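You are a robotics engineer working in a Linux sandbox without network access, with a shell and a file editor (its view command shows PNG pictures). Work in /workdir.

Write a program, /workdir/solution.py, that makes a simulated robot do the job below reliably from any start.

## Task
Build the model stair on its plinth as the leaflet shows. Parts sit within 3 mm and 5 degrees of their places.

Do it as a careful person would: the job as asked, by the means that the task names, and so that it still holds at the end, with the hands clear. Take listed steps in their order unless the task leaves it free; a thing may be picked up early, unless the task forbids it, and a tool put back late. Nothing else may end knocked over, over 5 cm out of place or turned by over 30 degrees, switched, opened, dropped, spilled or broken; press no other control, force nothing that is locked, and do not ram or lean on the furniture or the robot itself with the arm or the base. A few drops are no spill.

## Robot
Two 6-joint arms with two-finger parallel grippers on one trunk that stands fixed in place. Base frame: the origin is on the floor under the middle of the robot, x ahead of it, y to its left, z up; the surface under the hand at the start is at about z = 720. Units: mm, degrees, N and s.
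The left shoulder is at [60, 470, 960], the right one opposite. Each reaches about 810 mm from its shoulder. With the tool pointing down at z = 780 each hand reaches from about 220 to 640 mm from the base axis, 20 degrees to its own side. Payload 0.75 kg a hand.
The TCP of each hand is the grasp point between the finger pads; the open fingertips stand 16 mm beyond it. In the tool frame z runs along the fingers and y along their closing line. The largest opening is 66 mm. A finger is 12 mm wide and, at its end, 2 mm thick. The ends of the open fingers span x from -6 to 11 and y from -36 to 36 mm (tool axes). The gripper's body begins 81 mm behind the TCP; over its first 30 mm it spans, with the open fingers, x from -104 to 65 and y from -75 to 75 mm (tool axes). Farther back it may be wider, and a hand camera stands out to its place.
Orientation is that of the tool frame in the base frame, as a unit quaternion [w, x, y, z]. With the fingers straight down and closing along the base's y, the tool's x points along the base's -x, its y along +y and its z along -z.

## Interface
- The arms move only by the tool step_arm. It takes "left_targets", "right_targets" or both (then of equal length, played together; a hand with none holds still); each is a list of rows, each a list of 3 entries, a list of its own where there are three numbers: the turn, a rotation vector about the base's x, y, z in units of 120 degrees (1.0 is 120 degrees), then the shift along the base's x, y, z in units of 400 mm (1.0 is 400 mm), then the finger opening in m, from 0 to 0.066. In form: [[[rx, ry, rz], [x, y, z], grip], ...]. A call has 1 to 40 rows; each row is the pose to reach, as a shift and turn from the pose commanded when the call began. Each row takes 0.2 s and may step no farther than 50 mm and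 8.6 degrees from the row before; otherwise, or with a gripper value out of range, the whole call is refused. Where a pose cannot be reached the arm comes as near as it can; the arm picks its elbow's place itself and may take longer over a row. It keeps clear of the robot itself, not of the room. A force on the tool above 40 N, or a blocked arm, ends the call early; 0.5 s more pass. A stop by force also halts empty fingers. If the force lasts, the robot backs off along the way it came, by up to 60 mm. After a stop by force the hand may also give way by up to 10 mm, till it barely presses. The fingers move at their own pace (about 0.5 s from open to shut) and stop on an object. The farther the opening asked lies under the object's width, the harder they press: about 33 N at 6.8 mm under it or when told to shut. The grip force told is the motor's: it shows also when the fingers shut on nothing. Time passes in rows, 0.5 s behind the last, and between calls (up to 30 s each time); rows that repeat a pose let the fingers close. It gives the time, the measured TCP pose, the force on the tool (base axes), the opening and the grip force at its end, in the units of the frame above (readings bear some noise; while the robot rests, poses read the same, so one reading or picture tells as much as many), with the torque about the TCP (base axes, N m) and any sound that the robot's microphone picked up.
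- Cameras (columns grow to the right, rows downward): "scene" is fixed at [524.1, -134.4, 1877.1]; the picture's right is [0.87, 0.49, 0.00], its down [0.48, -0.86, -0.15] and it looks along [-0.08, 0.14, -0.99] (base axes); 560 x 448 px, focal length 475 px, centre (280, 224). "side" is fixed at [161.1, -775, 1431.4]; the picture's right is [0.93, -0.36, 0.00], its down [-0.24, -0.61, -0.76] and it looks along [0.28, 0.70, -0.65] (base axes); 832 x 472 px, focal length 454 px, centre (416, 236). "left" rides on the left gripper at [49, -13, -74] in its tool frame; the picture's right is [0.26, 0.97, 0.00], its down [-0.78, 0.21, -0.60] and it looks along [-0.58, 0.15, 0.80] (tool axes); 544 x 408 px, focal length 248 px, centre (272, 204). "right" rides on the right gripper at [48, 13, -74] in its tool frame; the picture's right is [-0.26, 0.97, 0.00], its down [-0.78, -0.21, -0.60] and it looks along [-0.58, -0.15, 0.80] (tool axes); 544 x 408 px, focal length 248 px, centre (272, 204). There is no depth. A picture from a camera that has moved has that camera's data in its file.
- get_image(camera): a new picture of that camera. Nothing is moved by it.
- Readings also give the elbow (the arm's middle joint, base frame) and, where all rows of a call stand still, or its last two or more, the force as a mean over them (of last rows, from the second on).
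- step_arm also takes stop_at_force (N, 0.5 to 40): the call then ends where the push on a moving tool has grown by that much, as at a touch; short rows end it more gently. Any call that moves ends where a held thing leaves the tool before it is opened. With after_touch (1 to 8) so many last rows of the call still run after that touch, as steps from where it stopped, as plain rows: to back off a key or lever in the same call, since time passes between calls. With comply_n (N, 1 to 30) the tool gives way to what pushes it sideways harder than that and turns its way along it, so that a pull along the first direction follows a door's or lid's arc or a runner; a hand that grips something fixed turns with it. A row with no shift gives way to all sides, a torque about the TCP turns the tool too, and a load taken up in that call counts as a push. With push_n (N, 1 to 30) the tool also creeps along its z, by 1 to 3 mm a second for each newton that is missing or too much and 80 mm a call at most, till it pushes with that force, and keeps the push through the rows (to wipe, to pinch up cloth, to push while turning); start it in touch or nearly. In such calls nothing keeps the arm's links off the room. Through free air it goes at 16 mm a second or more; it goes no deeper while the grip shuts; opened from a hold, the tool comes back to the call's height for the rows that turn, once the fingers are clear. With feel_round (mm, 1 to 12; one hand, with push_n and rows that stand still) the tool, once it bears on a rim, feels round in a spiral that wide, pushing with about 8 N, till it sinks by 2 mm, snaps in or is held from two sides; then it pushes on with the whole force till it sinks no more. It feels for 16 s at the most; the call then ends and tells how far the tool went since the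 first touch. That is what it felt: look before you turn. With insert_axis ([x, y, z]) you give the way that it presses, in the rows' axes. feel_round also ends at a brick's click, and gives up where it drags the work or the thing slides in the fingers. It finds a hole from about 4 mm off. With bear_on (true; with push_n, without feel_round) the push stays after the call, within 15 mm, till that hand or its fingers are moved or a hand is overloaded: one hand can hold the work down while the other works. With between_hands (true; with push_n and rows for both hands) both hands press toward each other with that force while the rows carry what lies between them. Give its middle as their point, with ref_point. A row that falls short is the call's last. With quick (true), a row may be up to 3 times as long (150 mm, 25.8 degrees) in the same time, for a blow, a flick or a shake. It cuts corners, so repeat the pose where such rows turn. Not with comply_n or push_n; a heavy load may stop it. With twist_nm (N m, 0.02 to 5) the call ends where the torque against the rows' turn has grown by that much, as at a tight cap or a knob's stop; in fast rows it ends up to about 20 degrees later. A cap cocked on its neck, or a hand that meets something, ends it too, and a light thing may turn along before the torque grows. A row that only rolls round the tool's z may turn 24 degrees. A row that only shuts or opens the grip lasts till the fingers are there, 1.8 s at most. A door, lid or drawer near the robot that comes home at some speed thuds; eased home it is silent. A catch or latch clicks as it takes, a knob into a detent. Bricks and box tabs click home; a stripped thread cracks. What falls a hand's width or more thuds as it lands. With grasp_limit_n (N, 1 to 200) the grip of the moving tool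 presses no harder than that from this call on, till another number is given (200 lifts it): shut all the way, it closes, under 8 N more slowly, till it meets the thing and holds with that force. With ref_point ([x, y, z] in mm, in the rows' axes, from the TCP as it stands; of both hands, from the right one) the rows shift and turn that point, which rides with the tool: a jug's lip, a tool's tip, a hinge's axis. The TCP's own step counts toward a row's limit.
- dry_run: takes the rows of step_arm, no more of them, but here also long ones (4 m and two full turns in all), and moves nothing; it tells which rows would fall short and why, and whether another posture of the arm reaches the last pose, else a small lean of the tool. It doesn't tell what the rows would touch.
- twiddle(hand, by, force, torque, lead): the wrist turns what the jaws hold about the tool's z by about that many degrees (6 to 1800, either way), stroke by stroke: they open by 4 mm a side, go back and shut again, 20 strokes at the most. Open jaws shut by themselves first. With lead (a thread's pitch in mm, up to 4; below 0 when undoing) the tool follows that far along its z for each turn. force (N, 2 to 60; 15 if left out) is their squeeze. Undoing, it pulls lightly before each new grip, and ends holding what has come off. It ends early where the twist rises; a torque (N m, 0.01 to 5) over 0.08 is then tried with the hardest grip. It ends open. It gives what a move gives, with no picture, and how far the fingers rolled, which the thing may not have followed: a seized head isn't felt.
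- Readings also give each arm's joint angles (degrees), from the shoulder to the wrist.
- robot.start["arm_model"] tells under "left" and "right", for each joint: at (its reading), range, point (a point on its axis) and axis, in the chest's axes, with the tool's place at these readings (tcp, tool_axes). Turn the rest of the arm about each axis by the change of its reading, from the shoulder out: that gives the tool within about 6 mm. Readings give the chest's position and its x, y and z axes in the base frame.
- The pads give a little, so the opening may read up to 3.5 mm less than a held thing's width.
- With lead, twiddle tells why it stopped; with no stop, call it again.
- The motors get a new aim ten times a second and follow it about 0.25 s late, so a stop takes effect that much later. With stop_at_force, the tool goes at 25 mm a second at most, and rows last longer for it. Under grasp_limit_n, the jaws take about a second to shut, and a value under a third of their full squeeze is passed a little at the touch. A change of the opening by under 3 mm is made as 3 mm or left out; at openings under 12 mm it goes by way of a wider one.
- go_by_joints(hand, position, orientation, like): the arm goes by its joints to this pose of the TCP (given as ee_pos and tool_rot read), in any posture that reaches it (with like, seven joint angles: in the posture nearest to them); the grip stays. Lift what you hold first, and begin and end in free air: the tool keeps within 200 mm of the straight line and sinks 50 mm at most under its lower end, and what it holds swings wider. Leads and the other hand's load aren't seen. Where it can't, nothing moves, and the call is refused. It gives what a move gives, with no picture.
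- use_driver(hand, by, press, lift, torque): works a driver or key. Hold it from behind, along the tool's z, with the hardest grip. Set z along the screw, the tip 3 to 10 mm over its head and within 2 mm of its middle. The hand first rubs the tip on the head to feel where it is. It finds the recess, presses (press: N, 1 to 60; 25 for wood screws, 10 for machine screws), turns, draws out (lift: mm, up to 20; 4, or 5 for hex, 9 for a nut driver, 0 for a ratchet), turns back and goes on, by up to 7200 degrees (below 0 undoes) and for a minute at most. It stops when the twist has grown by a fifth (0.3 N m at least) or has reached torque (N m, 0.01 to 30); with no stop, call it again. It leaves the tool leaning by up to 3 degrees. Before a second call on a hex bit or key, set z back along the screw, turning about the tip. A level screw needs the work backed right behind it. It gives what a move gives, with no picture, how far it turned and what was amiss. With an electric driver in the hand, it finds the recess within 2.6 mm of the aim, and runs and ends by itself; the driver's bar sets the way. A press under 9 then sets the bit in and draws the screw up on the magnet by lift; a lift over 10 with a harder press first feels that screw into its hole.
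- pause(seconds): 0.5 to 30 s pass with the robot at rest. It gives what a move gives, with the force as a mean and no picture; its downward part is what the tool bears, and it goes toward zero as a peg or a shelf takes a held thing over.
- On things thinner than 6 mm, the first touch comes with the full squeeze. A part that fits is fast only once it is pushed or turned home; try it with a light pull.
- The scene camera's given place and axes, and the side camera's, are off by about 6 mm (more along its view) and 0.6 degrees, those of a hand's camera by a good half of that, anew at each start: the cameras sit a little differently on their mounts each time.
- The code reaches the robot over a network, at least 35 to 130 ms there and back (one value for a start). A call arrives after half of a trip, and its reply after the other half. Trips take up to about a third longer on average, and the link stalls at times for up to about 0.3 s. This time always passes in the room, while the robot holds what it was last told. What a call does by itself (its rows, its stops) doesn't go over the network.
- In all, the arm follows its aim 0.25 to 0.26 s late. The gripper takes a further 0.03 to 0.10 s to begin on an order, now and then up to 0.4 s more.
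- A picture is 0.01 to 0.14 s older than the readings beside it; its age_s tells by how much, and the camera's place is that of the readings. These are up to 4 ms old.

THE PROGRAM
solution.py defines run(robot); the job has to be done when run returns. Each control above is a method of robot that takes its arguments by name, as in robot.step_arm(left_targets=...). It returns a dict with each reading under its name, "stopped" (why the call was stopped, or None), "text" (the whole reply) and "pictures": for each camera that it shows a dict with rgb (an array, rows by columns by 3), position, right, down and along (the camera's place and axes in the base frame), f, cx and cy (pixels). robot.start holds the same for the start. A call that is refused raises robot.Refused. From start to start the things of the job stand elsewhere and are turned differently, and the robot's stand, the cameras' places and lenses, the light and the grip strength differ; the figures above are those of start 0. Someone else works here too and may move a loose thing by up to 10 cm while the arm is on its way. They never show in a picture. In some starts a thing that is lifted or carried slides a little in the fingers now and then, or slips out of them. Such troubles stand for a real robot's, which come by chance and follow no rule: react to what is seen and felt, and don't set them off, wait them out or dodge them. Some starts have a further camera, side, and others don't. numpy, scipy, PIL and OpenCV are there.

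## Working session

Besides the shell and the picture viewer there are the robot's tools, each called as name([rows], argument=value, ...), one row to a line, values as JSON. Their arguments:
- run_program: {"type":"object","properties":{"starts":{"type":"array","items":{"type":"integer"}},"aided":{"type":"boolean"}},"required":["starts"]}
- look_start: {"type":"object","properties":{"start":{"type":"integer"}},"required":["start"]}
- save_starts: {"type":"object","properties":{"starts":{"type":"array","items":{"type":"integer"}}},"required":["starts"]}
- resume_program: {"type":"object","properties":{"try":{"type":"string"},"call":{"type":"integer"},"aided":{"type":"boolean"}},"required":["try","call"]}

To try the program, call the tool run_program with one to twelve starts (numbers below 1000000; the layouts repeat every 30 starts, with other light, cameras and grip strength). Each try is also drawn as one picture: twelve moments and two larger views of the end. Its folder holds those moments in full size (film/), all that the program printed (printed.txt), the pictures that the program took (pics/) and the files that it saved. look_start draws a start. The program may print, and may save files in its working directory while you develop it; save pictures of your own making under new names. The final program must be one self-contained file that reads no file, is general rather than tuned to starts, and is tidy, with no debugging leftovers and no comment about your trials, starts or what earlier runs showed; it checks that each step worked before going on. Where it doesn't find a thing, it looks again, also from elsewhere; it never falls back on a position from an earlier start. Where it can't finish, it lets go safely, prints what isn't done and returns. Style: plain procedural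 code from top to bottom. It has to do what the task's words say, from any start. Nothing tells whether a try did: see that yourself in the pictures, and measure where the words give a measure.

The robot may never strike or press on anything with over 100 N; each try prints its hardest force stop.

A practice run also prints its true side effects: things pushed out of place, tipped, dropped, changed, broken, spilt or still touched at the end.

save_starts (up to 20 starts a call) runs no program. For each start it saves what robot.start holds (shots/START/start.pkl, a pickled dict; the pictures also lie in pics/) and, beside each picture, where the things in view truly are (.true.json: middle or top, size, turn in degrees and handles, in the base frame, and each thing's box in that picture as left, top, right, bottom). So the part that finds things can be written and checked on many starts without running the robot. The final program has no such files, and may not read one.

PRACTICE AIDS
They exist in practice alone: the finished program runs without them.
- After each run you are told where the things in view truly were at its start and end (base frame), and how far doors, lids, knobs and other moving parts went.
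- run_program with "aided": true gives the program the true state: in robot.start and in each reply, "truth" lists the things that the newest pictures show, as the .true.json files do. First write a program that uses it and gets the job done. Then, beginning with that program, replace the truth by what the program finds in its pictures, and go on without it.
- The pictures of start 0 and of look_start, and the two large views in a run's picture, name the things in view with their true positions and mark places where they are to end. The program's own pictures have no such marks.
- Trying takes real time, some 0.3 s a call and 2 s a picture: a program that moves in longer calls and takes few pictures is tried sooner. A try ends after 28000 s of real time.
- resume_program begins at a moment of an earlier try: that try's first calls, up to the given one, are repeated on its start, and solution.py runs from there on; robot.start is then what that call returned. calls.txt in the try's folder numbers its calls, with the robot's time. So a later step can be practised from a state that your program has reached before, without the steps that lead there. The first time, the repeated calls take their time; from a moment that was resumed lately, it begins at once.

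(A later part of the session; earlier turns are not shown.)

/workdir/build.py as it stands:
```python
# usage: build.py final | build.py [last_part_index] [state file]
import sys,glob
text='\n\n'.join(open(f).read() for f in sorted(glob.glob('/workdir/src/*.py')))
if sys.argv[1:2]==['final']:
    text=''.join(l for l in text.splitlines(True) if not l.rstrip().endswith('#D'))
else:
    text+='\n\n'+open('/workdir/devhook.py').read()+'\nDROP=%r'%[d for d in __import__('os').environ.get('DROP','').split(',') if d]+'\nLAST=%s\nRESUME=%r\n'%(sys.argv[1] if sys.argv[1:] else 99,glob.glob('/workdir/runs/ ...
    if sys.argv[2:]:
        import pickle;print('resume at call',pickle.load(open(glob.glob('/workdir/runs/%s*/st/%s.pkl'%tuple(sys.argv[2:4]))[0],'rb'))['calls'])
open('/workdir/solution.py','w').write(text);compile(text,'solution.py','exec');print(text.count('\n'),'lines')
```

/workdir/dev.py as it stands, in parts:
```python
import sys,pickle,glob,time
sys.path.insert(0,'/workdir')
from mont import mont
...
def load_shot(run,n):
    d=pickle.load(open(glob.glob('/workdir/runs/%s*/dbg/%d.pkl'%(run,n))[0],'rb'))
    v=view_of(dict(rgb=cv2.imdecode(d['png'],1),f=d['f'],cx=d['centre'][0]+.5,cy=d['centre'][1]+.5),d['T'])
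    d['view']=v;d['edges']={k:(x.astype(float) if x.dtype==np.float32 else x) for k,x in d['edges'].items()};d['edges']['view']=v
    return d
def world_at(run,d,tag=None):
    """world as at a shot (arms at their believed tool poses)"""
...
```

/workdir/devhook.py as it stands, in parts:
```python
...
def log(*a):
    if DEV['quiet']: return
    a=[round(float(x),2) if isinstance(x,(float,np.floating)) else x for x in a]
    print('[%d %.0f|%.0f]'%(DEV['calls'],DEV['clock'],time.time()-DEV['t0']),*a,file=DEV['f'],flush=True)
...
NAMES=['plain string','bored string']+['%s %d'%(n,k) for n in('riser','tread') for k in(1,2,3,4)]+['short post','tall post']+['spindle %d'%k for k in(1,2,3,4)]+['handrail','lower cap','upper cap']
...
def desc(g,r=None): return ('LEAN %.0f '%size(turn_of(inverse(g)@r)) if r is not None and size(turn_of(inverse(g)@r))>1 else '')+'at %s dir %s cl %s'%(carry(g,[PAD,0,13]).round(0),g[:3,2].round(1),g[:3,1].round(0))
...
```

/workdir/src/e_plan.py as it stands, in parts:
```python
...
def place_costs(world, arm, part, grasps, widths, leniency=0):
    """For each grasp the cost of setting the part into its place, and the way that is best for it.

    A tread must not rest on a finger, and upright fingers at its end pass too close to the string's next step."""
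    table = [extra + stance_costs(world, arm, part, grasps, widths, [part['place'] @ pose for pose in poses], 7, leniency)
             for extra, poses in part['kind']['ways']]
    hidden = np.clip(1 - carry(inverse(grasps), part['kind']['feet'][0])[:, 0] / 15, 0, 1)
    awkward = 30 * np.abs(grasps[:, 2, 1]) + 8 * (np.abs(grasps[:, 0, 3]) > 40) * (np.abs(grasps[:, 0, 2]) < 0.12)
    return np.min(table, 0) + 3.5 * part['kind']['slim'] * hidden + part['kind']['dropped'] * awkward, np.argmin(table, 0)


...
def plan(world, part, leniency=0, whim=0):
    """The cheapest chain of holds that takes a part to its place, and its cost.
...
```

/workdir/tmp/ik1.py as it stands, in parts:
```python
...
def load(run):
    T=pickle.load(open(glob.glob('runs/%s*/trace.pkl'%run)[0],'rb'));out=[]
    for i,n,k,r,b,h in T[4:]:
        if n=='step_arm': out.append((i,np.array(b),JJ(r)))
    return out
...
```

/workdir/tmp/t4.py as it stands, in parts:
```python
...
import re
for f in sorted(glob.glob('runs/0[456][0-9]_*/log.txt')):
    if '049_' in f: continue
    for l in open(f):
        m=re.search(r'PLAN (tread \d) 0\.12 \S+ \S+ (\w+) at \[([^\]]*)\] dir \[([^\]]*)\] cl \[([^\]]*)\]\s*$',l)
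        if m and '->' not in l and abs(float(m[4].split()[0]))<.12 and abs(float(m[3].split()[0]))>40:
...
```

```bash
cd /workdir; sed -i 's/30 \* np.abs(grasps\[:, 2, 1\]) + 8 \* /30 * np.abs(grasps[:, 2, 1]) + 12 * /' src/e_plan.py; grep -n "awkward =" src/e_plan.py; cat > tmp/t5.py <<'EOF'
import sys;sys.path.insert(0,'/workdir')
from dev import *
import re
for f in sorted(glob.glob('runs/0[456][0-9]_*/log.txt')):
    if '049_' in f: continue
    for l in open(f):
        k=re.search(r'#(\d+) \w+ tread',l)
        if k: n=int(k[1])
        m=re.search(r'PLAN (tread \d) 0\.12 \S+ \S+ (\w+) at \[([^\]]*)\] dir \[([^\]]*)\] cl \[([^\]]*)\]\s*$',l)
        if m and '->' not in l and abs(float(m[4].split()[0]))<.12 and abs(float(m[3].split()[0]))>40:
            run=f[5:-8];w=world_at(run,load_shot(run,n),m[1].replace(' ','_'))
            p=w['parts'][NAMES.index(m[1])];p['width']=50.1;h,c=plan(w,p)
            print(run,m[1],'%.1f'%c,h and ' -> '.join(x[0]['name']+' '+desc(x[1],x[3]) for x in h),flush=True)
EOF
OMP_NUM_THREADS=1 python3 tmp/t5.py | cut -c1-260; grep -n "1278\|1277\|1276\|1275\|1274" runs/060_start217/calls.txt | head -8 | cut -c1-160; grep -E "^\[127[0-9] " runs/060_start217/log.txt | cut -c1-120; DROP=PRESET18 python3 build.py
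```

```text
152:    awkward = 30 * np.abs(grasps[:, 2, 1]) + 12 * (np.abs(grasps[:, 0, 3]) > 40) * (np.abs(grasps[:, 0, 2]) < 0.12)
045_start90 tread 2 14.6 left at [-58.   1.  -1.] dir [-0. -0. -1.] cl [0. 1. 0.] -> right at [21. -0.  3.] dir [-0.3  0.   0.9] cl [ 0. -1.  0.] -> left at [-57.   1.  -0.] dir [ 0.9  0.  -0.5] cl [-0. -1. -0.]
046_start109 tread 2 14.8 left at [58.  1. -1.] dir [ 0. -0. -1.] cl [0. 1. 0.] -> right at [-1. -0.  3.] dir [-0.5  0.   0.9] cl [ 0. -1.  0.] -> left at [-57.   1.  -0.] dir [ 0.3  0.  -0.9] cl [0. 1. 0.]
046_start109 tread 4 12.8 left at [-57.   1.  -0.] dir [-0. -0. -1.] cl [-0. -1. -0.]
046_start119 tread 4 12.9 left at [-55.   1.  -1.] dir [-0. -0. -1.] cl [0. 1. 0.]
046_start96 tread 2 14.8 left at [57.  1. -1.] dir [-0. -0. -1.] cl [0. 1. 0.] -> right at [-2. -0.  2.] dir [-0.6  0.   0.8] cl [ 0. -1.  0.] -> left at [-57.   1.  -0.] dir [ 0.3  0.  -0.9] cl [0. 1. 0.]
046_start96 tread 4 12.8 left at [-55.   1.  -1.] dir [-0. -0. -1.] cl [-0. -1. -0.]
055_start169 tread 4 12.9 left at [-57.   1.  -1.] dir [-0.  0. -1.] cl [ 0.  1. -0.]
060_start210 tread 1 14.8 left at [-58.   1.  -1.] dir [ 0. -0. -1.] cl [0. 1. 0.] -> right at [23. -0.  3.] dir [0.3 0.  0.9] cl [0. 1. 0.] -> left at [-57.   1.  -0.] dir [ 0.3  0.  -0.9] cl [0. 1. 0.]
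060_start210 tread 2 14.6 left at [-58.   1.  -0.] dir [-0. -0. -1.] cl [0. 1. 0.] -> right at [-2. -0.  2.] dir [-0.6  0.   0.8] cl [ 0. -1.  0.] -> left at [-57.   1.  -0.] dir [ 0.9  0.  -0.5] cl [-0. -1. -0.]
060_start212 tread 4 12.3 right at [-55.   1.   1.] dir [-0. -0. -1.] cl [-0. -1. -0.]
060_start216 tread 1 14.8 left at [58.  1. -1.] dir [ 0. -0. -1.] cl [0. 1. 0.] -> right at [23. -0.  3.] dir [0.2 0.  1. ] cl [0. 1. 0.] -> left at [-57.   1.  -0.] dir [ 0.3  0.  -0.9] cl [0. 1. 0.]
668:668 1275.7 s step_arm
1274:1274 2241.5 s step_arm
1275:1275 2242.9 s step_arm
1276:1276 2245.6 s step_arm
1277:1277 2247.0 s step_arm
1278:1278 2254.0 s step_arm
[1270 2221|1993]    wider None 0.61 0.59 [-0.37 -0.44  0.35  0.35 -0.15  0.01]
[1270 2221|1993]    #904 left None n 697 q 0.61 x [-0.15 -0.11 -0.11  0.   -0.03  0.  ] sd [0.11 0.12 0.17 0.07 0.06 0.0
[1271 2221|1994]    #905 right None n 214 q 0.8 x [ 0.28 -0.11 -0.11 -0.01 -0.03 -0.  ] sd [0.25 0.33 0.47 0.1  0.1  0.0
[1271 2221|1995] PLAN upper cap 3.12 0 0 right at [ 1.  1. 21.] dir [ 0.4  0.1 -0.9] cl [-0. -1. -0.]
[1271 2221|1995] SET DOWN upper cap (array([-192.43,   13.67,    0.  ]), array([ -0.  ,  -0.  , -99.06]))
[1271 2221|1995] travel left [  0. -45. 130.   0.  80.   0.] 1 1
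[1272 2232|1999] travel right [59. 50. 66. -8. 86. -2.] 1 2
[1277 2247|2004] travel right [  32.   31.  118.   81.   41. -120.] 1 2
2285 lines
```

resume_program(try="060_start217", call=1277)

```text
start 217: the program ran to its end; ended at 2663 s after 245 calls; force stops 0; side effects: none; picture: runs/061_start217/film.png
truly, at the start (base frame, mm): plain string middle [515.0, -410.0, 790.0], turned -90.0 degrees; bored string middle [575.0, -410.0, 790.0], turned -90.0 degrees; riser middle [515.0, 222.0, 739.0], turned -90.0 degrees; tread middle [338.0, 279.0, 732.0], turned -90.0 degrees; spindle middle [405.0, -335.0, 786.0], turned -90.0 degrees; riser middle [515.0, 184.0, 739.0], turned -90.0 degrees; tread middle [354.0, 200.0, 732.0], turned -87.0 degrees; spindle middle [405.0, -375.0, 786.0], turned -90.0 degrees; riser middle [515.0, 146.0, 739.0], turned -90.0 degrees; tread middle [352.0, 124.0, 732.0], turned -90.0 degrees; spindle middle [405.0, -415.0, 786.0], turned -90.0 degrees; riser middle [515.0, 108.0, 739.0], turned -90.0 degrees; tread middle [362.0, 43.0, 732.0], turned -95.0 degrees; spindle middle [405.0, -455.0, 786.0], turned -90.0 degrees; handrail middle [333.0, -194.0, 728.0], turned 62.0 degrees; short newel post middle [357.0, -530.0, 804.0], turned -90.0 degrees
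truly, at the end (base frame, mm): plain string middle [473.0, -101.0, 796.0], turned -90.0 degrees; bored string middle [557.0, -101.0, 796.0], turned -90.0 degrees; riser middle [515.0, -151.0, 839.0], turned 90.0 degrees; tread middle [515.0, -165.0, 858.0], turned -91.0 degrees; spindle middle [557.0, -33.0, 814.0], turned 29.0 degrees; riser middle [515.0, -107.0, 809.0], turned 90.0 degrees; tread middle [515.0, -121.0, 828.0], turned -90.0 degrees; spindle middle [557.0, -77.0, 844.0], turned 72.0 degrees; riser middle [515.0, -63.0, 779.0], turned 90.0 degrees; tread middle [515.0, -76.0, 798.0], turned -90.0 degrees; spindle middle [557.0, -121.0, 874.0], turned 11.0 degrees; riser middle [515.0, -19.0, 749.0], turned -90.0 degrees; tread middle [516.0, -32.0, 768.0], turned -90.0 degrees; spindle middle [557.0, -165.0, 904.0], turned -168.0 degrees; handrail middle [557.0, -101.0, 923.0], turned -90.0 degrees; short newel post middle [557.0, 8.0, 804.0], turned -90.0 degrees
The stair is built.
```

```bash
cd /workdir; grep -v '#' runs/061_start217/log.txt | awk '/STATE upper cap/{p=1} p' | grep -Ev "travel|wider|posts" | cut -c1-130 | head -90; ls shots/0/pics; python3 -c "
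import json;d=json.load(open('shots/0/pics/'+[f for f in __import__('os').listdir('shots/0/pics') if 'scene' in f and 'true' in f][0]));print(type(d));print(json.dumps(d)[-1500:])"
```

```text
[28 2351|41] STATE upper cap call 28
[30 2364|45] inspect V1 upper cap [0.49 0.49 0.48 0.08 0.06 0.06] [-0.  0. -9.] [-193.   15.   17.] TRUE None
[30 2364|48] PLAN upper cap 0 0 0 right at [-0.  1. 23.] dir [-0.1  0.6 -0.8] cl [1. 0. 0.]
[38 2386|53]   seen upper cap [ 0.32  0.25  0.12  0.11 -0.05 -0.06]
[39 2387|54]   closed 16.9 for 19.0 tool moved [ 0.74 -0.38 -0.02 -0.06 -0.03 -0.26]
[41 2390|55]   in hand [-0.06  0.01  0.16 -0.01 -0.2  -0.  ] 16.9
[41 2390|56] PLAN upper cap 0.12 0 0 right at [-0.  1. 24.] dir [-0.1  0.6 -0.8] cl [ 1.  0. -0.]
[46 2413|66]   at 0.52 [ 0.04  0.74 35.84  0.26 -0.05 -0.04]
[49 2416|68]   at 0.75 [ 0.   -0.03 16.77  0.06 -0.08  0.09]
[53 2421|71]   lower 0 2.21 0 h 6.69 off [ 0.21  2.22  6.6   0.01 -0.51  0.4 ] F [-3.1, 0.1, -1.7]
[55 2423|73]   LEAN [-0.04 -2.58 -0.03]
[57 2423|74]   at 0.76 [ 1.55 -0.37 21.9   0.13 -0.23  0.15]
[60 2426|76]   at 0.74 [ 1.9  -2.73 17.96  0.22 -0.14 -0.12]
[64 2431|79]   lower 0 6.43 0 h 6.24 off [ 0.14 -3.06  6.2  -0.33 -0.12  0.05] F [3.7, 2.3, -0.8]
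[67 2434|82]   lower 0 -0.76 0 h 6.42 off [ 2.63 -1.16  6.37  0.04 -0.23  0.31] F [7.0, 4.2, 5.2]
[69 2436|84]   LEAN [-0.09 -1.81 -0.04]
[71 2436|85]   at 0.73 [ 1.11  0.36 18.73 -0.08  0.18 -0.24]
[74 2440|88]   at 0.75 [ 1.47  0.2  17.69  0.02 -0.04 -0.06]
[78 2444|91]   lower 0 2.66 0 h 6.12 off [ 3.1  -1.09  6.11 -0.32 -0.37  0.26] F [5.0, 3.4, 1.5]
[81 2447|95]   lower 0 -0.88 0 h 6.34 off [ 1.21 -1.75  6.27 -0.16 -0.59  0.14] F [-0.9, -0.5, 1.8]
[83 2449|97]   LEAN [ 0.12 -2.79 -0.03]
[85 2449|99]   at 0.74 [-1.28 -0.85 22.27  0.06  0.16 -0.1 ]
[88 2452|101]   at 0.74 [ 0.78 -4.05 17.61 -0.2   0.06 -0.26]
[92 2457|104]   lower 0 1.01 0 h 5.99 off [ 3.42 -4.91  5.99 -0.18 -0.17  0.17] F [3.7, 3.4, 1.3]
[94 2460|106]   LEAN [-0.05 -2.27 -0.05]
[96 2460|108]   at 0.72 [-1.51  1.13 20.53 -0.04  0.43  0.15]
[99 2463|110]   at 0.75 [-0.49 -2.66 16.63  0.01  0.1  -0.19]
[103 2468|114]   lower 0 1.01 0 h 6.4 off [-1.   -1.99  6.27  0.1  -0.6   0.34] F [-0.7, 1.0, 2.9]
[105 2470|116]   LEAN [-0.43 -3.23 -0.05]
[107 2470|118]   at 0.73 [-0.35 -0.23 19.5  -0.08  0.11  0.07]
[110 2474|120]   at 0.75 [ 1.15 -3.64 17.86  0.01 -0.27 -0.04]
[114 2478|124]   lower 0 -0.5 0 h 6.14 off [ 0.6  -4.05  6.09 -0.25 -0.57  0.36] F [7.1, 5.4, 3.2]
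[118 2482|129] PLAN upper cap 1.12 0 0 right at [ 1.  0. 24.] dir [ 0.7  0.1 -0.7] cl [ 0. -1. -0.]
[122 2501|136]   LEAN [ 0.1  -3.75 -0.  ]
[124 2501|138]   at 0.42 [-0.01  0.37 35.65 -0.13 -0.52  0.56]
[127 2505|141]   at 0.52 [-0.21 -3.75 16.34 -0.22 -0.06 -0.04]
[131 2510|144]   lower 0 3.18 0 h 6.52 off [ 2.22 -3.38  6.33  0.24 -0.84 -0.01] F [5.6, 3.0, 0.6]
[134 2513|148]   lower 0 -0.48 0 h 6.17 off [ 1.56 -2.65  6.03  0.14 -0.66  0.17] F [-4.1, -2.6, -1.1]
[136 2515|150]   LEAN [ 0.53 -3.81 -0.01]
[138 2515|151]   at 0.54 [ 0.14 -0.53 19.64 -0.14 -0.09 -0.28]
[141 2518|153]   at 0.5 [-0.54 -2.51 17.18  0.05 -0.09  0.3 ]
[145 2523|157]   lower 0 3.28 0 h 6.21 off [ 2.93 -3.25  6.13  0.15 -0.3  -0.07] F [-0.7, -1.2, -0.8]
[148 2526|161]   lower 0 -0.79 0 h 6.52 off [ 4.75 -2.26  6.37  0.37 -0.52 -0.2 ] F [4.3, 3.2, 3.4]
[150 2528|164]   LEAN [ 0.13 -3.64 -0.01]
[152 2528|165]   at 0.55 [ 1.52  1.22 22.13 -0.09 -0.51 -0.06]
[155 2532|167]   at 0.46 [ 1.29 -1.6  16.28  0.34  0.   -0.24]
[159 2536|170]   lower 0 4.06 0 h 5.57 off [ 1.42 -4.96  5.5   0.38 -0.06 -0.2 ] F [5.8, 3.7, 1.3]
[162 2539|174]   lower 0 -1.43 0 h 1.0 off [ 1.74 -5.25  0.96  0.16 -0.04 -0.11] F [3.4, 1.4, -1.2]
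[168 2547|179] PUT upper cap 0.54 [ 0.39 -0.61 -0.27 -0.21 -0.1  -0.15]
[170 2547|181] AMISS lower cap
[170 2547|181] PUT lower cap 0 [0. 0. 0. 0. 0. 0.]
[173 2564|185] PUT lower cap 0.7 [ 0.52  5.97 -0.27 -1.67  0.06 -0.36]
[175 2569|187] PUT lower cap 0.76 [-0.17  5.45  0.12 -0.59  0.41  0.74]
[175 2569|188] RESEAT lower cap 0.38 left at [0. 0. 5.] dir [-0.  -0.8 -0.6] cl [-1.  0.  0.]
[187 2592|195]   seen lower cap [ 0.42  0.21  0.04  0.02 -0.09 -0.19]
[188 2594|195]   closed 27.9 for 28.8 tool moved [ 0.07 -0.17  1.88  0.02 -0.14 -0.13]
[192 2602|202]   at 0.53 [ 0.63  5.8   1.69 -1.32 -0.23  0.34]
[195 2606|206]   at 0.59 [ 2.41  0.51  9.21  0.02 -0.35  0.09]
[199 2611|212]   lower 0 1.9 0 h 8.32 off [ 2.16 -0.26  8.31 -0.3  -0.33  0.1 ] F [-15.5, 8.3, 0.1]
[201 2613|215]   LEAN [-0.05  0.43 -0.  ]
[203 2613|217]   at 0.54 [ 1.49 -0.26  8.22 -0.48 -0.29  0.17]
[206 2616|222]   at 0.6 [ 0.84  0.26  7.96 -0.68 -0.09  0.49]
[210 2621|229]   lower 0 1.08 0 h 8.16 off [ 0.44 -0.26  8.15 -0.29 -0.36 -0.06] F [-4.9, 2.9, 1.5]
[212 2623|232]   LEAN [-0.27  0.69 -0.  ]
[214 2623|234]   at 0.49 [ 0.67 -0.74  8.14 -0.44 -0.28 -0.3 ]
[217 2627|240]   at 0.54 [ 0.48 -0.56  8.24 -0.29 -0.64 -0.11]
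[221 2632|247]   lower 0 1.17 0 h 8.23 off [ 0.96 -0.14  8.23 -0.46 -0.41  0.04] F [-2.1, 0.0, 3.1]
[223 2634|250]   LEAN [-0.05  0.76 -0.  ]
[225 2634|252]   at 0.54 [ 0.81 -0.65  8.13 -0.48 -0.34 -0.19]
[228 2637|257]   at 0.52 [ 0.05 -0.14  8.07 -0.52 -0.44 -0.32]
[232 2642|263]   lower 0 -2.0 0 h 1.47 off [ 2.48 -1.18  1.42 -0.54 -0.28  0.08] F [14.3, -9.2, 1.7]
[238 2650|267] PUT lower cap 0.6 [ 0.42  0.02  0.8  -0.1   0.05  0.17]
[240 2662|270] FINISHED []
000_left.json
000_left.png
000_left.true.json
000_right.json
000_right.png
000_right.true.json
000_scene.json
000_scene.png
000_scene.true.json
000_side.json
000_side.png
000_side.true.json
<class 'dict'>
ame": "spindle", "centre": [405.0, -225.0, 786.0], "size": [12.0, 12.0, 124.0], "yaw": -90.0, "tilt": 0, "foot_top_z": [724.0, 848.0], "box": [209, 303, 219, 308]}, {"name": "riser", "centre": [515.0, 296.0, 739.0], "size": [6.0, 79.0, 30.0], "yaw": -90.0, "tilt": 0, "foot_top_z": [724.0, 754.0], "box": [344, 131, 375, 150]}, {"name": "tread", "centre": [350.0, 278.0, 732.0], "size": [53.0, 114.0, 8.0], "yaw": -103.0, "tilt": 0, "foot_top_z": [728.0, 736.0], "box": [279, 95, 322, 139]}, {"name": "spindle", "centre": [405.0, -265.0, 786.0], "size": [12.0, 12.0, 124.0], "yaw": -90.0, "tilt": 0, "foot_top_z": [724.0, 848.0], "box": [200, 318, 210, 325]}, {"name": "riser", "centre": [515.0, 258.0, 739.0], "size": [6.0, 79.0, 30.0], "yaw": -90.0, "tilt": 0, "foot_top_z": [724.0, 754.0], "box": [338, 144, 368, 163]}, {"name": "tread", "centre": [352.0, 190.0, 732.0], "size": [53.0, 114.0, 8.0], "yaw": -90.0, "tilt": 0, "foot_top_z": [728.0, 736.0], "box": [257, 127, 307, 166]}, {"name": "spindle", "centre": [405.0, -305.0, 786.0], "size": [12.0, 12.0, 124.0], "yaw": -90.0, "tilt": 0, "foot_top_z": [724.0, 848.0], "box":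 [190, 333, 202, 341]}, {"name": "handrail", "centre": [357.0, -18.0, 728.0], "size": [260.0, 16.0, 17.0], "yaw": -74.0, "tilt": 0, "foot_top_z": [720.0, 737.0], "box": [233, 170, 257, 249]}, {"name": "short newel post", "centre": [357.0, -380.0, 804.0], "size": [20.0, 20.0, 156.0], "yaw": -90.0, "tilt": 0, "foot_top_z": [726.0, 882.0], "box": [143, 349, 171, 370]}]}
```

```bash
cd /workdir && ls && wc -l src/*.py && cat src/g_job.py
```

```text
__pycache__
ba.py
build.py
dev.py
devhook.py
f.sh
geo.py
lg.sh
mont.py
old
olddev.py
pics
plot.py
r.sh
runs
sh.py
shots
shw.py
sm.py
solution.py
src
start0
tmp
vw.py
x.txt
xlib.py
   228 src/a_geom.py
   224 src/b_arm.py
   182 src/c_kit.py
   209 src/d_see.py
   371 src/e_plan.py
   430 src/f_look.py
   500 src/g_job.py
  2144 total
# ---------------------------------------------------------------- handling the parts

IN_HAND = (1, 0.3, 1, 0.8, 1.5, 0.8)


def travel(world, arm, *goals):
    """Takes an arm to the first of these sets of joint angles that it can get to, round whatever is in the way."""
    for berth, goal in [(1, goal) for goal in goals[:3]] + [(berth, goal) for goal in goals[:1] for berth in (0.4, 0.15, 0)]:
        path = route(world, arm, goal, berth)
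        log('travel', arm['name'], goal.round(0), berth, None if path is None else len(path))  #D
        if path is not None:
            arm['sag'], arm['play'] = 0.5 * arm['sag'], 0.8 * arm['play']
            arrived = drive(world, arm, path, 0.2 + 0.6 * berth)
            learn(arm, goal if arrived else arm['q'])
            return arrived
    return False


def park(world, arm):
    return np.abs(arm['q'] - PARK).max() < 8 or travel(world, arm, PARK)


def steer(world, arm, T, within):
    """Brings the tool to T, again and again until the fingertips are within that many mm of their place."""
    for _ in range(3):
        if size(carry(tool(arm), PINCH) - carry(T, PINCH)) < within:
            break
        if not glide(world, arm, T):
            return False
    return True


def back_away(world, arm):
    return glide(world, arm, tool(arm) @ frame(-BACK_OFF[-1] * EZ), pace=0.25)


def let_go(world, part, T):
    """Opens the hand that holds the part, which is then taken to be at T, and draws it back."""
    arm = world['arms'][part['holder']]
    part.update(T=T, holder=None, last=T[:3, 3])
    arm['held'] = None
    set_fingers(world, arm, opening_for(part['width'], 7))
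    back_away(world, arm)
    set_fingers(world, arm, opening_for(part['width'], 20))


def calibrate(world, arm):
    """Looks at the plinth and the racks from several sides until the arm's errors are known."""
    side, good = 1 if arm['name'] == 'left' else -1, 0
    for spot in ((-60, 200, 10), (0, 0, 30), (-60, 200, 10), (0, 280, 20), (0, 60, 20), (-100, 300, 10), (0, 100, 20)):
        points = np.multiply(spot, (1, side, 1)) + np.array(corners_of(-70, 70, -90, 90, 20, 20))
        far, last = ((230, 300), [tool(arm)[:3, 3]]) if good else ((330, 380), [])
        if good < 4 and travel(world, arm, *viewpoints(world, arm, points, far, crosswise=last)):
            good += (look(world, [arm]) or 0) > FAIR
    log('calibrated', arm['name'], good, arm['errors'])  #D
    return park(world, arm) and good > 1


def face(world, points, far, part=None, crosswise=()):
    """Brings an empty hand's camera to where it sees points well from about that far; gives the arm, or None."""
    for arm in sorted(world['arms'].values(), key=lambda arm: size(arm['base'][:3, 3] - points.mean(0))):
        park(world, other_arm(world, arm))
        if travel(world, arm, *viewpoints(world, arm, points, (far, far + 90), part, crosswise)):
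            set_fingers(world, arm, WIDEST)
            return arm


def close_up(world, part, crosswise):
    points = carry(part['T'], np.vstack([part['kind']['skin'][::4]] + [part['kind']['feet']] * 6))
    return face(world, points, 130 + size(np.ptp(points, axis=0)) / 3, part, crosswise)


def steady_view(world, arm):
    """A hand's view, with the camera's frame corrected by the standing things in it."""
    view = hand_view(world, arm)
    locate(world, [view])
    return dict(view, T=tool(arm) @ arm['mount'])


def inspect(world, part, T):
    """Looks closely for the part near the pose T; from several sides if it has moved or fallen, or may lie another way."""
    kind, found, views, loose = part['kind'], [(0, T)], [], 0.5 if len(part['rests']) == 1 else 2
    for again in range(4):
        part['T'] = found[0][1]
        middle, length = carry(part['T'], kind['middle']), part['T'][:3, kind['extent'].argmax()]
        arm = close_up(world, part, [view['T'][:3, 3] for view in views] + [middle + 999 * length])
        if not arm:
            break
        views = views[-1:] + [traced(world, steady_view(world, arm), part, (middle, size(kind['extent']) / 2 + 25))]
        found = candidates(world, views, part, [T for _, T in found[:4]])
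        keep_view(world, views, part, found)  #D
        best, part['T'] = found[0]
        rival = any(score > 0.8 * best and unlike(kind, other, part['T']) for score, other in found)
        moved = size(carry(part['T'], kind['middle']) - middle) > 20
        as_expected = best > 0.25 and not (loose > 1 or rival or moved)
        if best > part['convincing'] and (again > 1 or not rival) if again else as_expected:
            doubt_part(world, 1.5, 1.5, loose, loose, loose, 2)
            locate(world, views[-1:], part)
            return True
        if best < 0.1 + 0.07 * again:
            break
    part['T'] = None
    return False


def follow_up(world, view, part, near):
    """Looks closely at the two spots where a view from afar makes the part likeliest."""
    found = candidates(world, [traced(world, view, part, near)], part, count=3)
    keep_view(world, [view], part, found)  #D
    if not found:
        return False
    scores, poses = map(np.array, zip(*found))
    best = distinct_best(scores, carry(poses, [part['kind']['middle']]), 40, 2)
    return any(inspect(world, part, poses[k]) for k in best if scores[k] > 0.1)


def find(world, part):
    """Finds a loose part: where it was, else by the scene camera, else by looking all over the bench with the hands."""
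    if not empty_hands(world):
        return False
    if part['T'] is not None and inspect(world, part, part['T']):
        return True
    for arm in world['arms'].values():
        park(world, arm)
    log('scene', part['name'])  #D
    if follow_up(world, scene_view(world), part, None):
        return True
    part['rests'] = part['kind']['rests']
    spots = sorted(grid((110, 110), (420, 210), 0, 0, 0, 0)[:, :3] - 50 * EX, key=lambda spot: size(spot - part['last']))
    for spot in [part['last'] * (1, 1, 0.3)] + spots[:9]:
        log('sweep', part['name'], spot)  #D
        arm = face(world, spot + np.array(corners_of(-80, 80, -80, 80, 10, 10)), 260)
        if arm and follow_up(world, steady_view(world, arm), part, (spot, 200)):
            return True
    part['convincing'] *= 0.75
    return False


def pinch(world, part, arm, grasp, width, reach):
    """Brings open fingers round the part, looking on the way, and shuts them; tells whether they hold it."""
    if not part['holder']:
        park(world, other_arm(world, arm))
    planned, others = pose_of(world, part), things(world, part)
    slack = next((s for s in (10, 7) if room(carry(planned @ reach, finger_points(width + s))[None], 0, others) > 0.7), 5)
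    set_fingers(world, arm, opening_for(width, slack))
    if not travel(world, arm, joints_for(arm, planned @ reach @ frame(-BACK_OFF[-1] * EZ))) or part['T'] is None:
        return False
    doubt_part(world, *(IN_HAND if part['holder'] else (0.5, 0.5, 0.3, 0.5, 0.5, 0.6)))
    for back, within in ((22, 1.5), (12, 1.5), (0, 1.2)):
        match = look(world, [arm], part, GOOD if back > 12 else FAIR) if back else None
        unseen = match is not None and match < (0.15 if part['racked'] else 0.3)
        part['racked'] &= not unseen
        if unseen or not steer(world, arm, pose_of(world, part) @ reach @ frame(-back * EZ), within) or part['T'] is None:
            back_away(world, arm)
            return False
    log('  seen', part['name'], gap(pose_of(world, part), planned))  #D
    pose = pose_of(world, part)
    set_fingers(world, arm, 0)
    log('  closed', arm['width'], 'for', width, 'tool moved', gap(tool(arm), pose @ reach))  #D
    part['racked'] = False
    if not max(0.8, width - 4.5) < arm['width'] < width + 2:
        set_fingers(world, arm, opening_for(width, slack))
        back_away(world, arm)
        return False
    slide = gap(inverse(tool(arm)) @ pose, inverse(grasp), PINCH)
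    part.update(T=motion(slide * (1, 0, 1, 0, 1, 0), PINCH) @ inverse(grasp), holder=arm['name'], width=width)
    arm['held'] = part
    return True


def take(world, part, hold):
    """Picks the part up or takes it from the other hand."""
    arm, grasp, width, reach, pose = hold
    giver, given = world['arms'].get(part['holder']), part.get('width')
    if giver:
        if not (park(world, arm) and part['holder'] and travel(world, giver, joints_for(giver, pose @ inverse(part['T'])))):
            return False
        doubt_part(world, *IN_HAND)
        look(world, [giver], part, FAIR)
    rise = 0 if giver else way_out(world, part)[0][2, 3] - part['T'][2, 3]
    if not pinch(world, part, arm, grasp, width, reach):
        return False
    if giver:
        giver['held'] = None
        set_fingers(world, giver, opening_for(given, 12))
        back_away(world, giver)
    else:
        glide(world, arm, frame(rise * EZ) @ tool(arm), 0.15)
    if part['holder']:
        doubt_part(world, *IN_HAND)
        look(world, [arm], part)
        log('  in hand', gap(part['T'], inverse(grasp), PINCH), arm['width'])  #D
    return part['holder'] is not None


def set_down(world, part):
    """Lays the held part on a free spot of the bench."""
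    arm, pose = world['arms'][part['holder']], resting_place(world, part)
    log('SET DOWN', part['name'], None if pose is None else (pose[:3, 3], turn_of(pose)))  #D
    if pose is None:
        return False
    goal = pose @ inverse(part['T'])
    park(world, other_arm(world, arm))
    there = part['holder'] and travel(world, arm, joints_for(arm, frame(40 * EZ) @ goal))
    if not (there and follow(world, arm, [frame(-2 * EZ) @ goal], 0.1)):
        return False
    let_go(world, part, pose)
    part['rests'] = part['kind']['rests']
    return True


def short_of(world, part, eyes, goal, enough):
    """Looks how far each of the held part's feet is from where it is at goal."""
    world['doubt'] += BEARING[part['holder']]
    locate(world, [hand_view(world, eye) for eye in eyes], part, enough)
    log('  lower', *DEV.pop('step', (0, 0)), 0, 'h', carry(pose_of(world, part) - part['place'], part['kind']['feet'])[:, 2].max(), 'off', gap(pose_of(world, part), part['place']), 'F', DEV['trace'][-len(eyes) - 1][3][part['holder'] + '_ft_force'])  #D
    return carry(pose_of(world, part) - goal, part['kind']['feet'])


def line_up(world, part, eyes, above, goal, enough, attempt):
    """Moves the held part to goal again and again, at times afresh from above, until it is seen to hang just there."""
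    aside = np.zeros(3)
    for step in range(8):
        poses = [above] * (step % 3 == 2) + [frame(aside) @ goal]
        if not follow(world, eyes[0], poses @ inverse(part['T']), 0.06):
            return False
        offsets = short_of(world, part, eyes, goal, enough)
        if size(offsets[:, :2]).max() < 0.75 + 0.1 * attempt and offsets[:, 2].max() < 2.5:
            return True
        aside = np.clip(aside - 0.3 * offsets.mean(0), -1, 1)
    return False


def lower_in(world, part, eyes, above, goal, enough, attempt):
    """Lowers the held part from above to goal a step at a time. Where it sticks, it stirs the part about.

    It gives up on a rim, and when the part pivots in the fingers or strays. A snug part is first brought back against the
    stair, which deflects a hand sideways. Later attempts aim a little aside."""
    arm, snug, stuck = eyes[0], part['kind']['snug'], 0
    aside = CHANCE.normal(size=3) * (1, 1 - snug, 0) * min(0.3 * attempt, 1.2)
    aside += snug * np.array([1 if arm['name'] == 'right' else -1, -0.9, 0])
    drop, mouth = goal[2, 3] - part['place'][2, 3], above[2, 3] - goal[2, 3] - 7
    _, out, height = carry(pose_of(world, part) - goal, part['kind']['feet']).max(0)
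    for _ in range(16):
        tucking = snug and out > 1.6 and height > 6.5
        if stuck > (0 if tucking or height > mouth + 0.5 else 3):
            break
        level = height + 0.5 if tucking else max(height - (8 if height < mouth else 7), min(drop - 2, 0))
        star = carry(spin(EZ, CHANCE.uniform(0, 360) + 144 * np.arange(6)), (0.4 + 0.7 * stuck) * EX)
        spots = aside + level * EZ + np.vstack([star[:6 * (stuck > 1 and not snug)], np.zeros(3)])
        if not follow(world, arm, frame(spots) @ goal @ inverse(part['T']), 0.06):
            return False
        DEV['step'] = stuck, level  #D
        offsets = short_of(world, part, eyes, goal, enough)
        before, (_, out, height) = height, offsets.max(0)
        if size(offsets[:, :2]).max() > 8 or size(gap(pose_of(world, part), goal)[3:5]) > 5:
            break
        if height < 2.5 + max(stuck * (1 - 0.3 * snug) - drop, 0):
            return True
        stuck = 0 if height < before - 3 or (tucking and out < 1.6) else stuck + 1 + snug * stuck
    return False


def seated(world, part, eyes):
    """Looks whether a part that was let go sits in its place; where that isn't clear, again from other sides."""
    kind, misses = part['kind'], 0
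    corner_play = 2.5 if kind['snug'] or kind['dropped'] else 6
    for enough in (0.5, 0.45, 0.35):
        part['T'] = part['place']
        doubt_part(world, 0.6, 0.6, 1, 0.7, 0.7, 0.7)
        match = (look(world, eyes, part) if eyes else None) or 0
        off = gap(part['T'], part['place'], carry(part['place'], kind['middle']))
        farthest = size(carry(part['T'] - part['place'], kind['form']['corners'])).max()
        log('PUT', part['name'], match, off)  #D
        if match > enough + 0.25 * misses and size(off[:3]) < 2.2 and size(off[3:]) < 3.5 and farthest < corner_play:
            part['T'] = part['place']
            return True
        part['racked'], misses = bool(match > 0.5 + 0.25 * misses), misses + (0 < match < 0.3)
        if enough > 0.35:
            eyes = [arm for arm in [close_up(world, part, [tool(eye)[:3, 3] for eye in eyes[-1:]])] if arm]
    if not part['racked']:
        part.update(T=None, rests=kind['rests'], last=part['place'][:3, 3])
    return False


def work_home(world, part, above, goal, margin, attempts):
    """Takes the held part from that margin over the pose above down to goal, watched by the other hand, and lets go there.

    A cap that misses can push its post aslant, so later attempts aim at the post as it stands and then draw it upright."""
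    arm, grasp = world['arms'][part['holder']], inverse(part['T'])
    watcher, posts = other_arm(world, arm), watch_post(world, part, above, goal)
    set_fingers(world, watcher, WIDEST)
    eyes = [arm, watcher] if travel(world, watcher, *posts) else [arm]
    if not part['holder']:
        return False
    doubt_part(world, *IN_HAND)
    for attempt in attempts:
        aslant = attempt > 0 and part['name'].endswith('cap')
        lean = lean_under(world, eyes[-1], part) if aslant else np.eye(4)
        for pose in (frame(margin * EZ) @ lean @ above, lean @ above):
            match = look(world, eyes, part) or 0
            log('  at', match, gap(pose_of(world, part), part['place']))  #D
            if match < 0.3 or not glide(world, arm, pose @ inverse(part['T']), 0.1):
                return False
        bring_down = line_up if part['kind']['dropped'] else lower_in
        down = bring_down(world, part, eyes, lean @ above, lean @ goal, min(match - 0.1, GOOD), attempt)
        if down and (not aslant or follow(world, arm, [goal @ inverse(part['T'])], 0.06)):
            let_go(world, part, part['place'])
            return seated(world, part, eyes)
        raised = part['holder'] and follow(world, arm, [frame(1.4 * margin * EZ) @ above @ inverse(part['T'])], 0.1)
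        if not raised or size(turn_of(grasp @ part['T'])) > 12:
            break
    return False


def put(world, part, leniency, tries):
    """Brings the held part to its place and sets it in; tells whether it sits there."""
    arm, kind = world['arms'][part['holder']], part['kind']
    widths = np.full(len(kind['turns']), part['width'])
    costs, ways = place_costs(world, arm, part, kind['turns'] @ inverse(part['T']), widths, leniency + 2)
    part['T'] = part['T'] @ inverse(kind['turns'][costs.argmin()])
    first, above, goal = [part['place'] @ pose for pose in kind['ways'][ways[costs.argmin()]][1]]
    park(world, other_arm(world, arm))
    if not (part['holder'] and travel(world, arm, joints_for(arm, first @ inverse(part['T'])))):
        return False
    done = work_home(world, part, above, goal, 7, range(tries, tries + 6))
    if part['holder']:
        glide(world, arm, first @ inverse(part['T']))
    return done


def reseat(world, part):
    """Pinches a part that is a little out of its place and works it home without taking it out."""
    kind, arms, goal = part['kind'], list(world['arms'].values()), part['place'] @ part['kind']['ways'][0][1][2]
    above = frame(np.clip(carry(part['T'] - goal, kind['feet'])[:, 2].max() + 2, 3, 12) * EZ) @ goal
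    costs = [stance_costs(world, arm, part, kind['grasps'], kind['widths'], [above, goal, part['T']], 7, 1.5) for arm in arms]
    costs = costs + kind['costs'] + CHANCE.uniform(0, 0.5, len(kind['costs']))
    side, best = np.unravel_index(costs.argmin(), costs.shape)
    log('RESEAT', part['name'], costs.min(), arms[side]['name'], desc(kind['grasps'][best]))  #D
    grasp = kind['grasps'][best]
    if costs.min() == np.inf or not pinch(world, part, arms[side], grasp, kind['widths'][best], grasp):
        return False
    done = work_home(world, part, above, goal, 1, range(4))
    if part['holder']:
        let_go(world, part, pose_of(world, part))
        return seated(world, part, [])
    return done


def empty_hands(world):
    for arm in world['arms'].values():
        any(set_down(world, arm['held']) for _ in range(3) if arm['held'])
    return not any(arm['held'] for arm in world['arms'].values())


def rake(world, part):
    """Herds a part that no hand can get at to a handier spot with the handrail's tip; tells whether that may go on."""
    stick = next(other for other in world['parts'] if other['name'] == 'handrail')
    shift = None if stick is part or stick['done'] else handy_shift(world, part)
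    if shift is None or not find(world, stick) or easiest_pick(world, stick, 0)[1] == np.inf:
        return False
    hold, poses = raking(world, part, stick, shift)
    arm = hold[0]
    log('RAKE', part['name'], shift, arm['name'], desc(hold[1], hold[3]), None if poses is None else len(poses))  #D
    if take(world, stick, hold) and poses is not None and travel(world, arm, joints_for(arm, poses[0] @ inverse(stick['T']))):
        doubt_part(world, *IN_HAND)
        look(world, [arm], stick)
        if stick['holder'] and follow(world, arm, poses @ inverse(stick['T']), 0.3):
            part.update(T=frame(shift) @ part['T'], last=part['T'][:3, 3] + shift, rests=part['kind']['rests'])
    return find(world, part)


def mend(world, latest):
    """Looks whether the parts set before the latest are still in their places, and sees to those that aren't.

    A riser between strings that lean apart is set afresh, and both strings are looked at closely; so are the posts after
    the handrail would not go in."""
    views = [steady_view(world, arm) for arm in world['arms'].values()]
    splayed = latest['done'] and latest['name'].startswith('riser') and splay_of(world, views) > 1.3
    jostled = latest['name'] == 'handrail' and not latest['done']
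    suspects = [latest] if splayed else []
    for part in [part for part in world['parts'] if part['done'] and part is not latest]:
        doubtful = (splayed and part['kind']['snug']) or (jostled and part['name'].endswith('post'))
        if doubtful or any(amiss(world, view, part) for view in views):
            suspects.append(part)
    for part in suspects:
        log('AMISS', part['name'])  #D
        if empty_hands(world):
            part['done'] = False
            sits = part is not latest and seated(world, part, [])
            part['done'] = sits or any(reseat(world, part) for _ in range(3) if part['T'] is not None)


def choose_among_twins(world, part):
    """Of the loose parts that are just like this one, gives it the one that is easiest to bring."""
    twins = [p for p in world['parts'] if p['kind'] is part['kind'] and not (p['done'] or p['racked'] or p['T'] is None)]
    if len(twins) > 1:
        best = min(twins, key=lambda twin: plan(without(world, twin), dict(twin, place=part['place']))[1])
        for key in ('T', 'last', 'rests'):
            part[key], best[key] = best[key], part[key]


def next_part(world):
    return next((part for part in world['parts'] if not part['done']), None)


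def build_in(world, part):
    """Works at getting the next part into its place until another one is next; tells whether it came to that."""
    choose_among_twins(world, part)
    setbacks = 0
    while setbacks < 9 and part is next_part(world):
        if not (part['holder'] or part['racked'] or find(world, part)):
            setbacks += 4
            continue
        for leniency in (0, 1.5, 3):
            holds = plan(world, part, leniency, min(setbacks, 3))[0]
            if holds:
                break
        log('PLAN', part['name'], setbacks, leniency, 0, holds and ' -> '.join(h[0]['name'] + ' ' + desc(h[1], h[3]) for h in holds))  #D
        if not (holds or part['holder']):
            part['racked'] = False
            setbacks += 3
            rake(world, part)
        elif not holds or (part['holder'] and int(setbacks) in (3, 6)):
            setbacks += 1 if set_down(world, part) else 3
        elif part['holder'] and len(holds) == 1:
            part['done'] = put(world, part, leniency, int(setbacks))
            setbacks += 1
            mend(world, part)
        else:
            setbacks += 0.125 if take(world, part, holds[bool(part['holder'])]) else 1
    return part is not next_part(world)


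def clear_early(world, part):
    """Moves a loose part to a handier spot if the stair would be in the way of picking it up when its turn comes."""
    turn_comes = [p['name'] for p in world['parts']].index(part['name'])
    later = dict(world, parts=[dict(p, T=p['place']) for p in world['parts'][:turn_comes]] + world['parts'][turn_comes:])
    for leniency in (0, 0, 1.5, 1.5, 3, 3):
        if part['T'] is not None and easiest_pick(later, part, 0)[1] < max(6, easiest_pick(world, part, 1.5)[1] + 3):
            return
        if find(world, part):
            hold, cost = easiest_pick(world, part, leniency)
            log('EARLY', part['name'], leniency, cost, easiest_pick(later, part, 0)[1], hold[0]['name'], desc(hold[1], hold[3]))  #D
            if cost < easiest_pick(later, part, 0)[1] - 3:
                take(world, part, hold)
                empty_hands(world)
            elif easiest_pick(world, part, 3)[1] == np.inf and not rake(world, part):
                return


def survey(world):
    """Parks the arms, finds the bench and the loose parts, and calibrates both arms."""
    for arm in world['arms'].values():
        fit_mount(world['robot'].start, arm)
        set_aim(world, arm, world['robot'].start)
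        drive(world, arm, [PARK], 0.8)
    if not any(fit_bench(world) for _ in range(3)):
        return False
    view = scene_view(world)
    fit_leaflet(world, view)
    for part in 2 * world['parts']:
        if part['T'] is None:
            found = candidates(world, [traced(world, view, part)], part, count=3)
            part['T'] = found[0][1] if found and found[0][0] > 0.22 else None
            log('survey', part['name'], np.array([f[0] for f in found]), found and (found[0][1][:3, 3], turn_of(found[0][1])))  #D
    return all([calibrate(world, arm) for arm in world['arms'].values()])


def new_world(robot):
    errors = np.zeros(54)
    arms = {name: new_arm(robot.start, name, errors, slice(24 * k, 24 * k + 24)) for k, name in enumerate(SHOULDERS)}
    return dict(robot=robot, errors=errors, doubt=block_diag(ARM_DOUBT, ARM_DOUBT, np.eye(6)), parts=parts_list(),
                arms=arms, fixed=[(form, np.eye(4)) for form in [PLINTH] + RACKS])


def build(world):
    """Builds the parts in, in the leaflet's order, going back to any that comes out of its place meanwhile."""
    for turn_now in range(len(world['parts']) + 6):
        for part in world['parts'][-3:] if turn_now in (0, 2) else ():
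            clear_early(world, part)
        if not (next_part(world) and empty_hands(world) and build_in(world, next_part(world))):
            break


def finish(world):
    empty_hands(world)
    for arm in world['arms'].values():
        park(world, arm)


def run(robot):
    world = new_world(robot)
    for stage in (build, finish) if survey(world) else ():
        try:
            stage(world)
        except robot.Refused as refusal:
            print(f'The robot refused a move: {refusal}')
    missing = [part['name'] for part in world['parts'] if not part['done']]
    print('Not done: ' + ', '.join(missing) if missing else 'The stair is built.')
```

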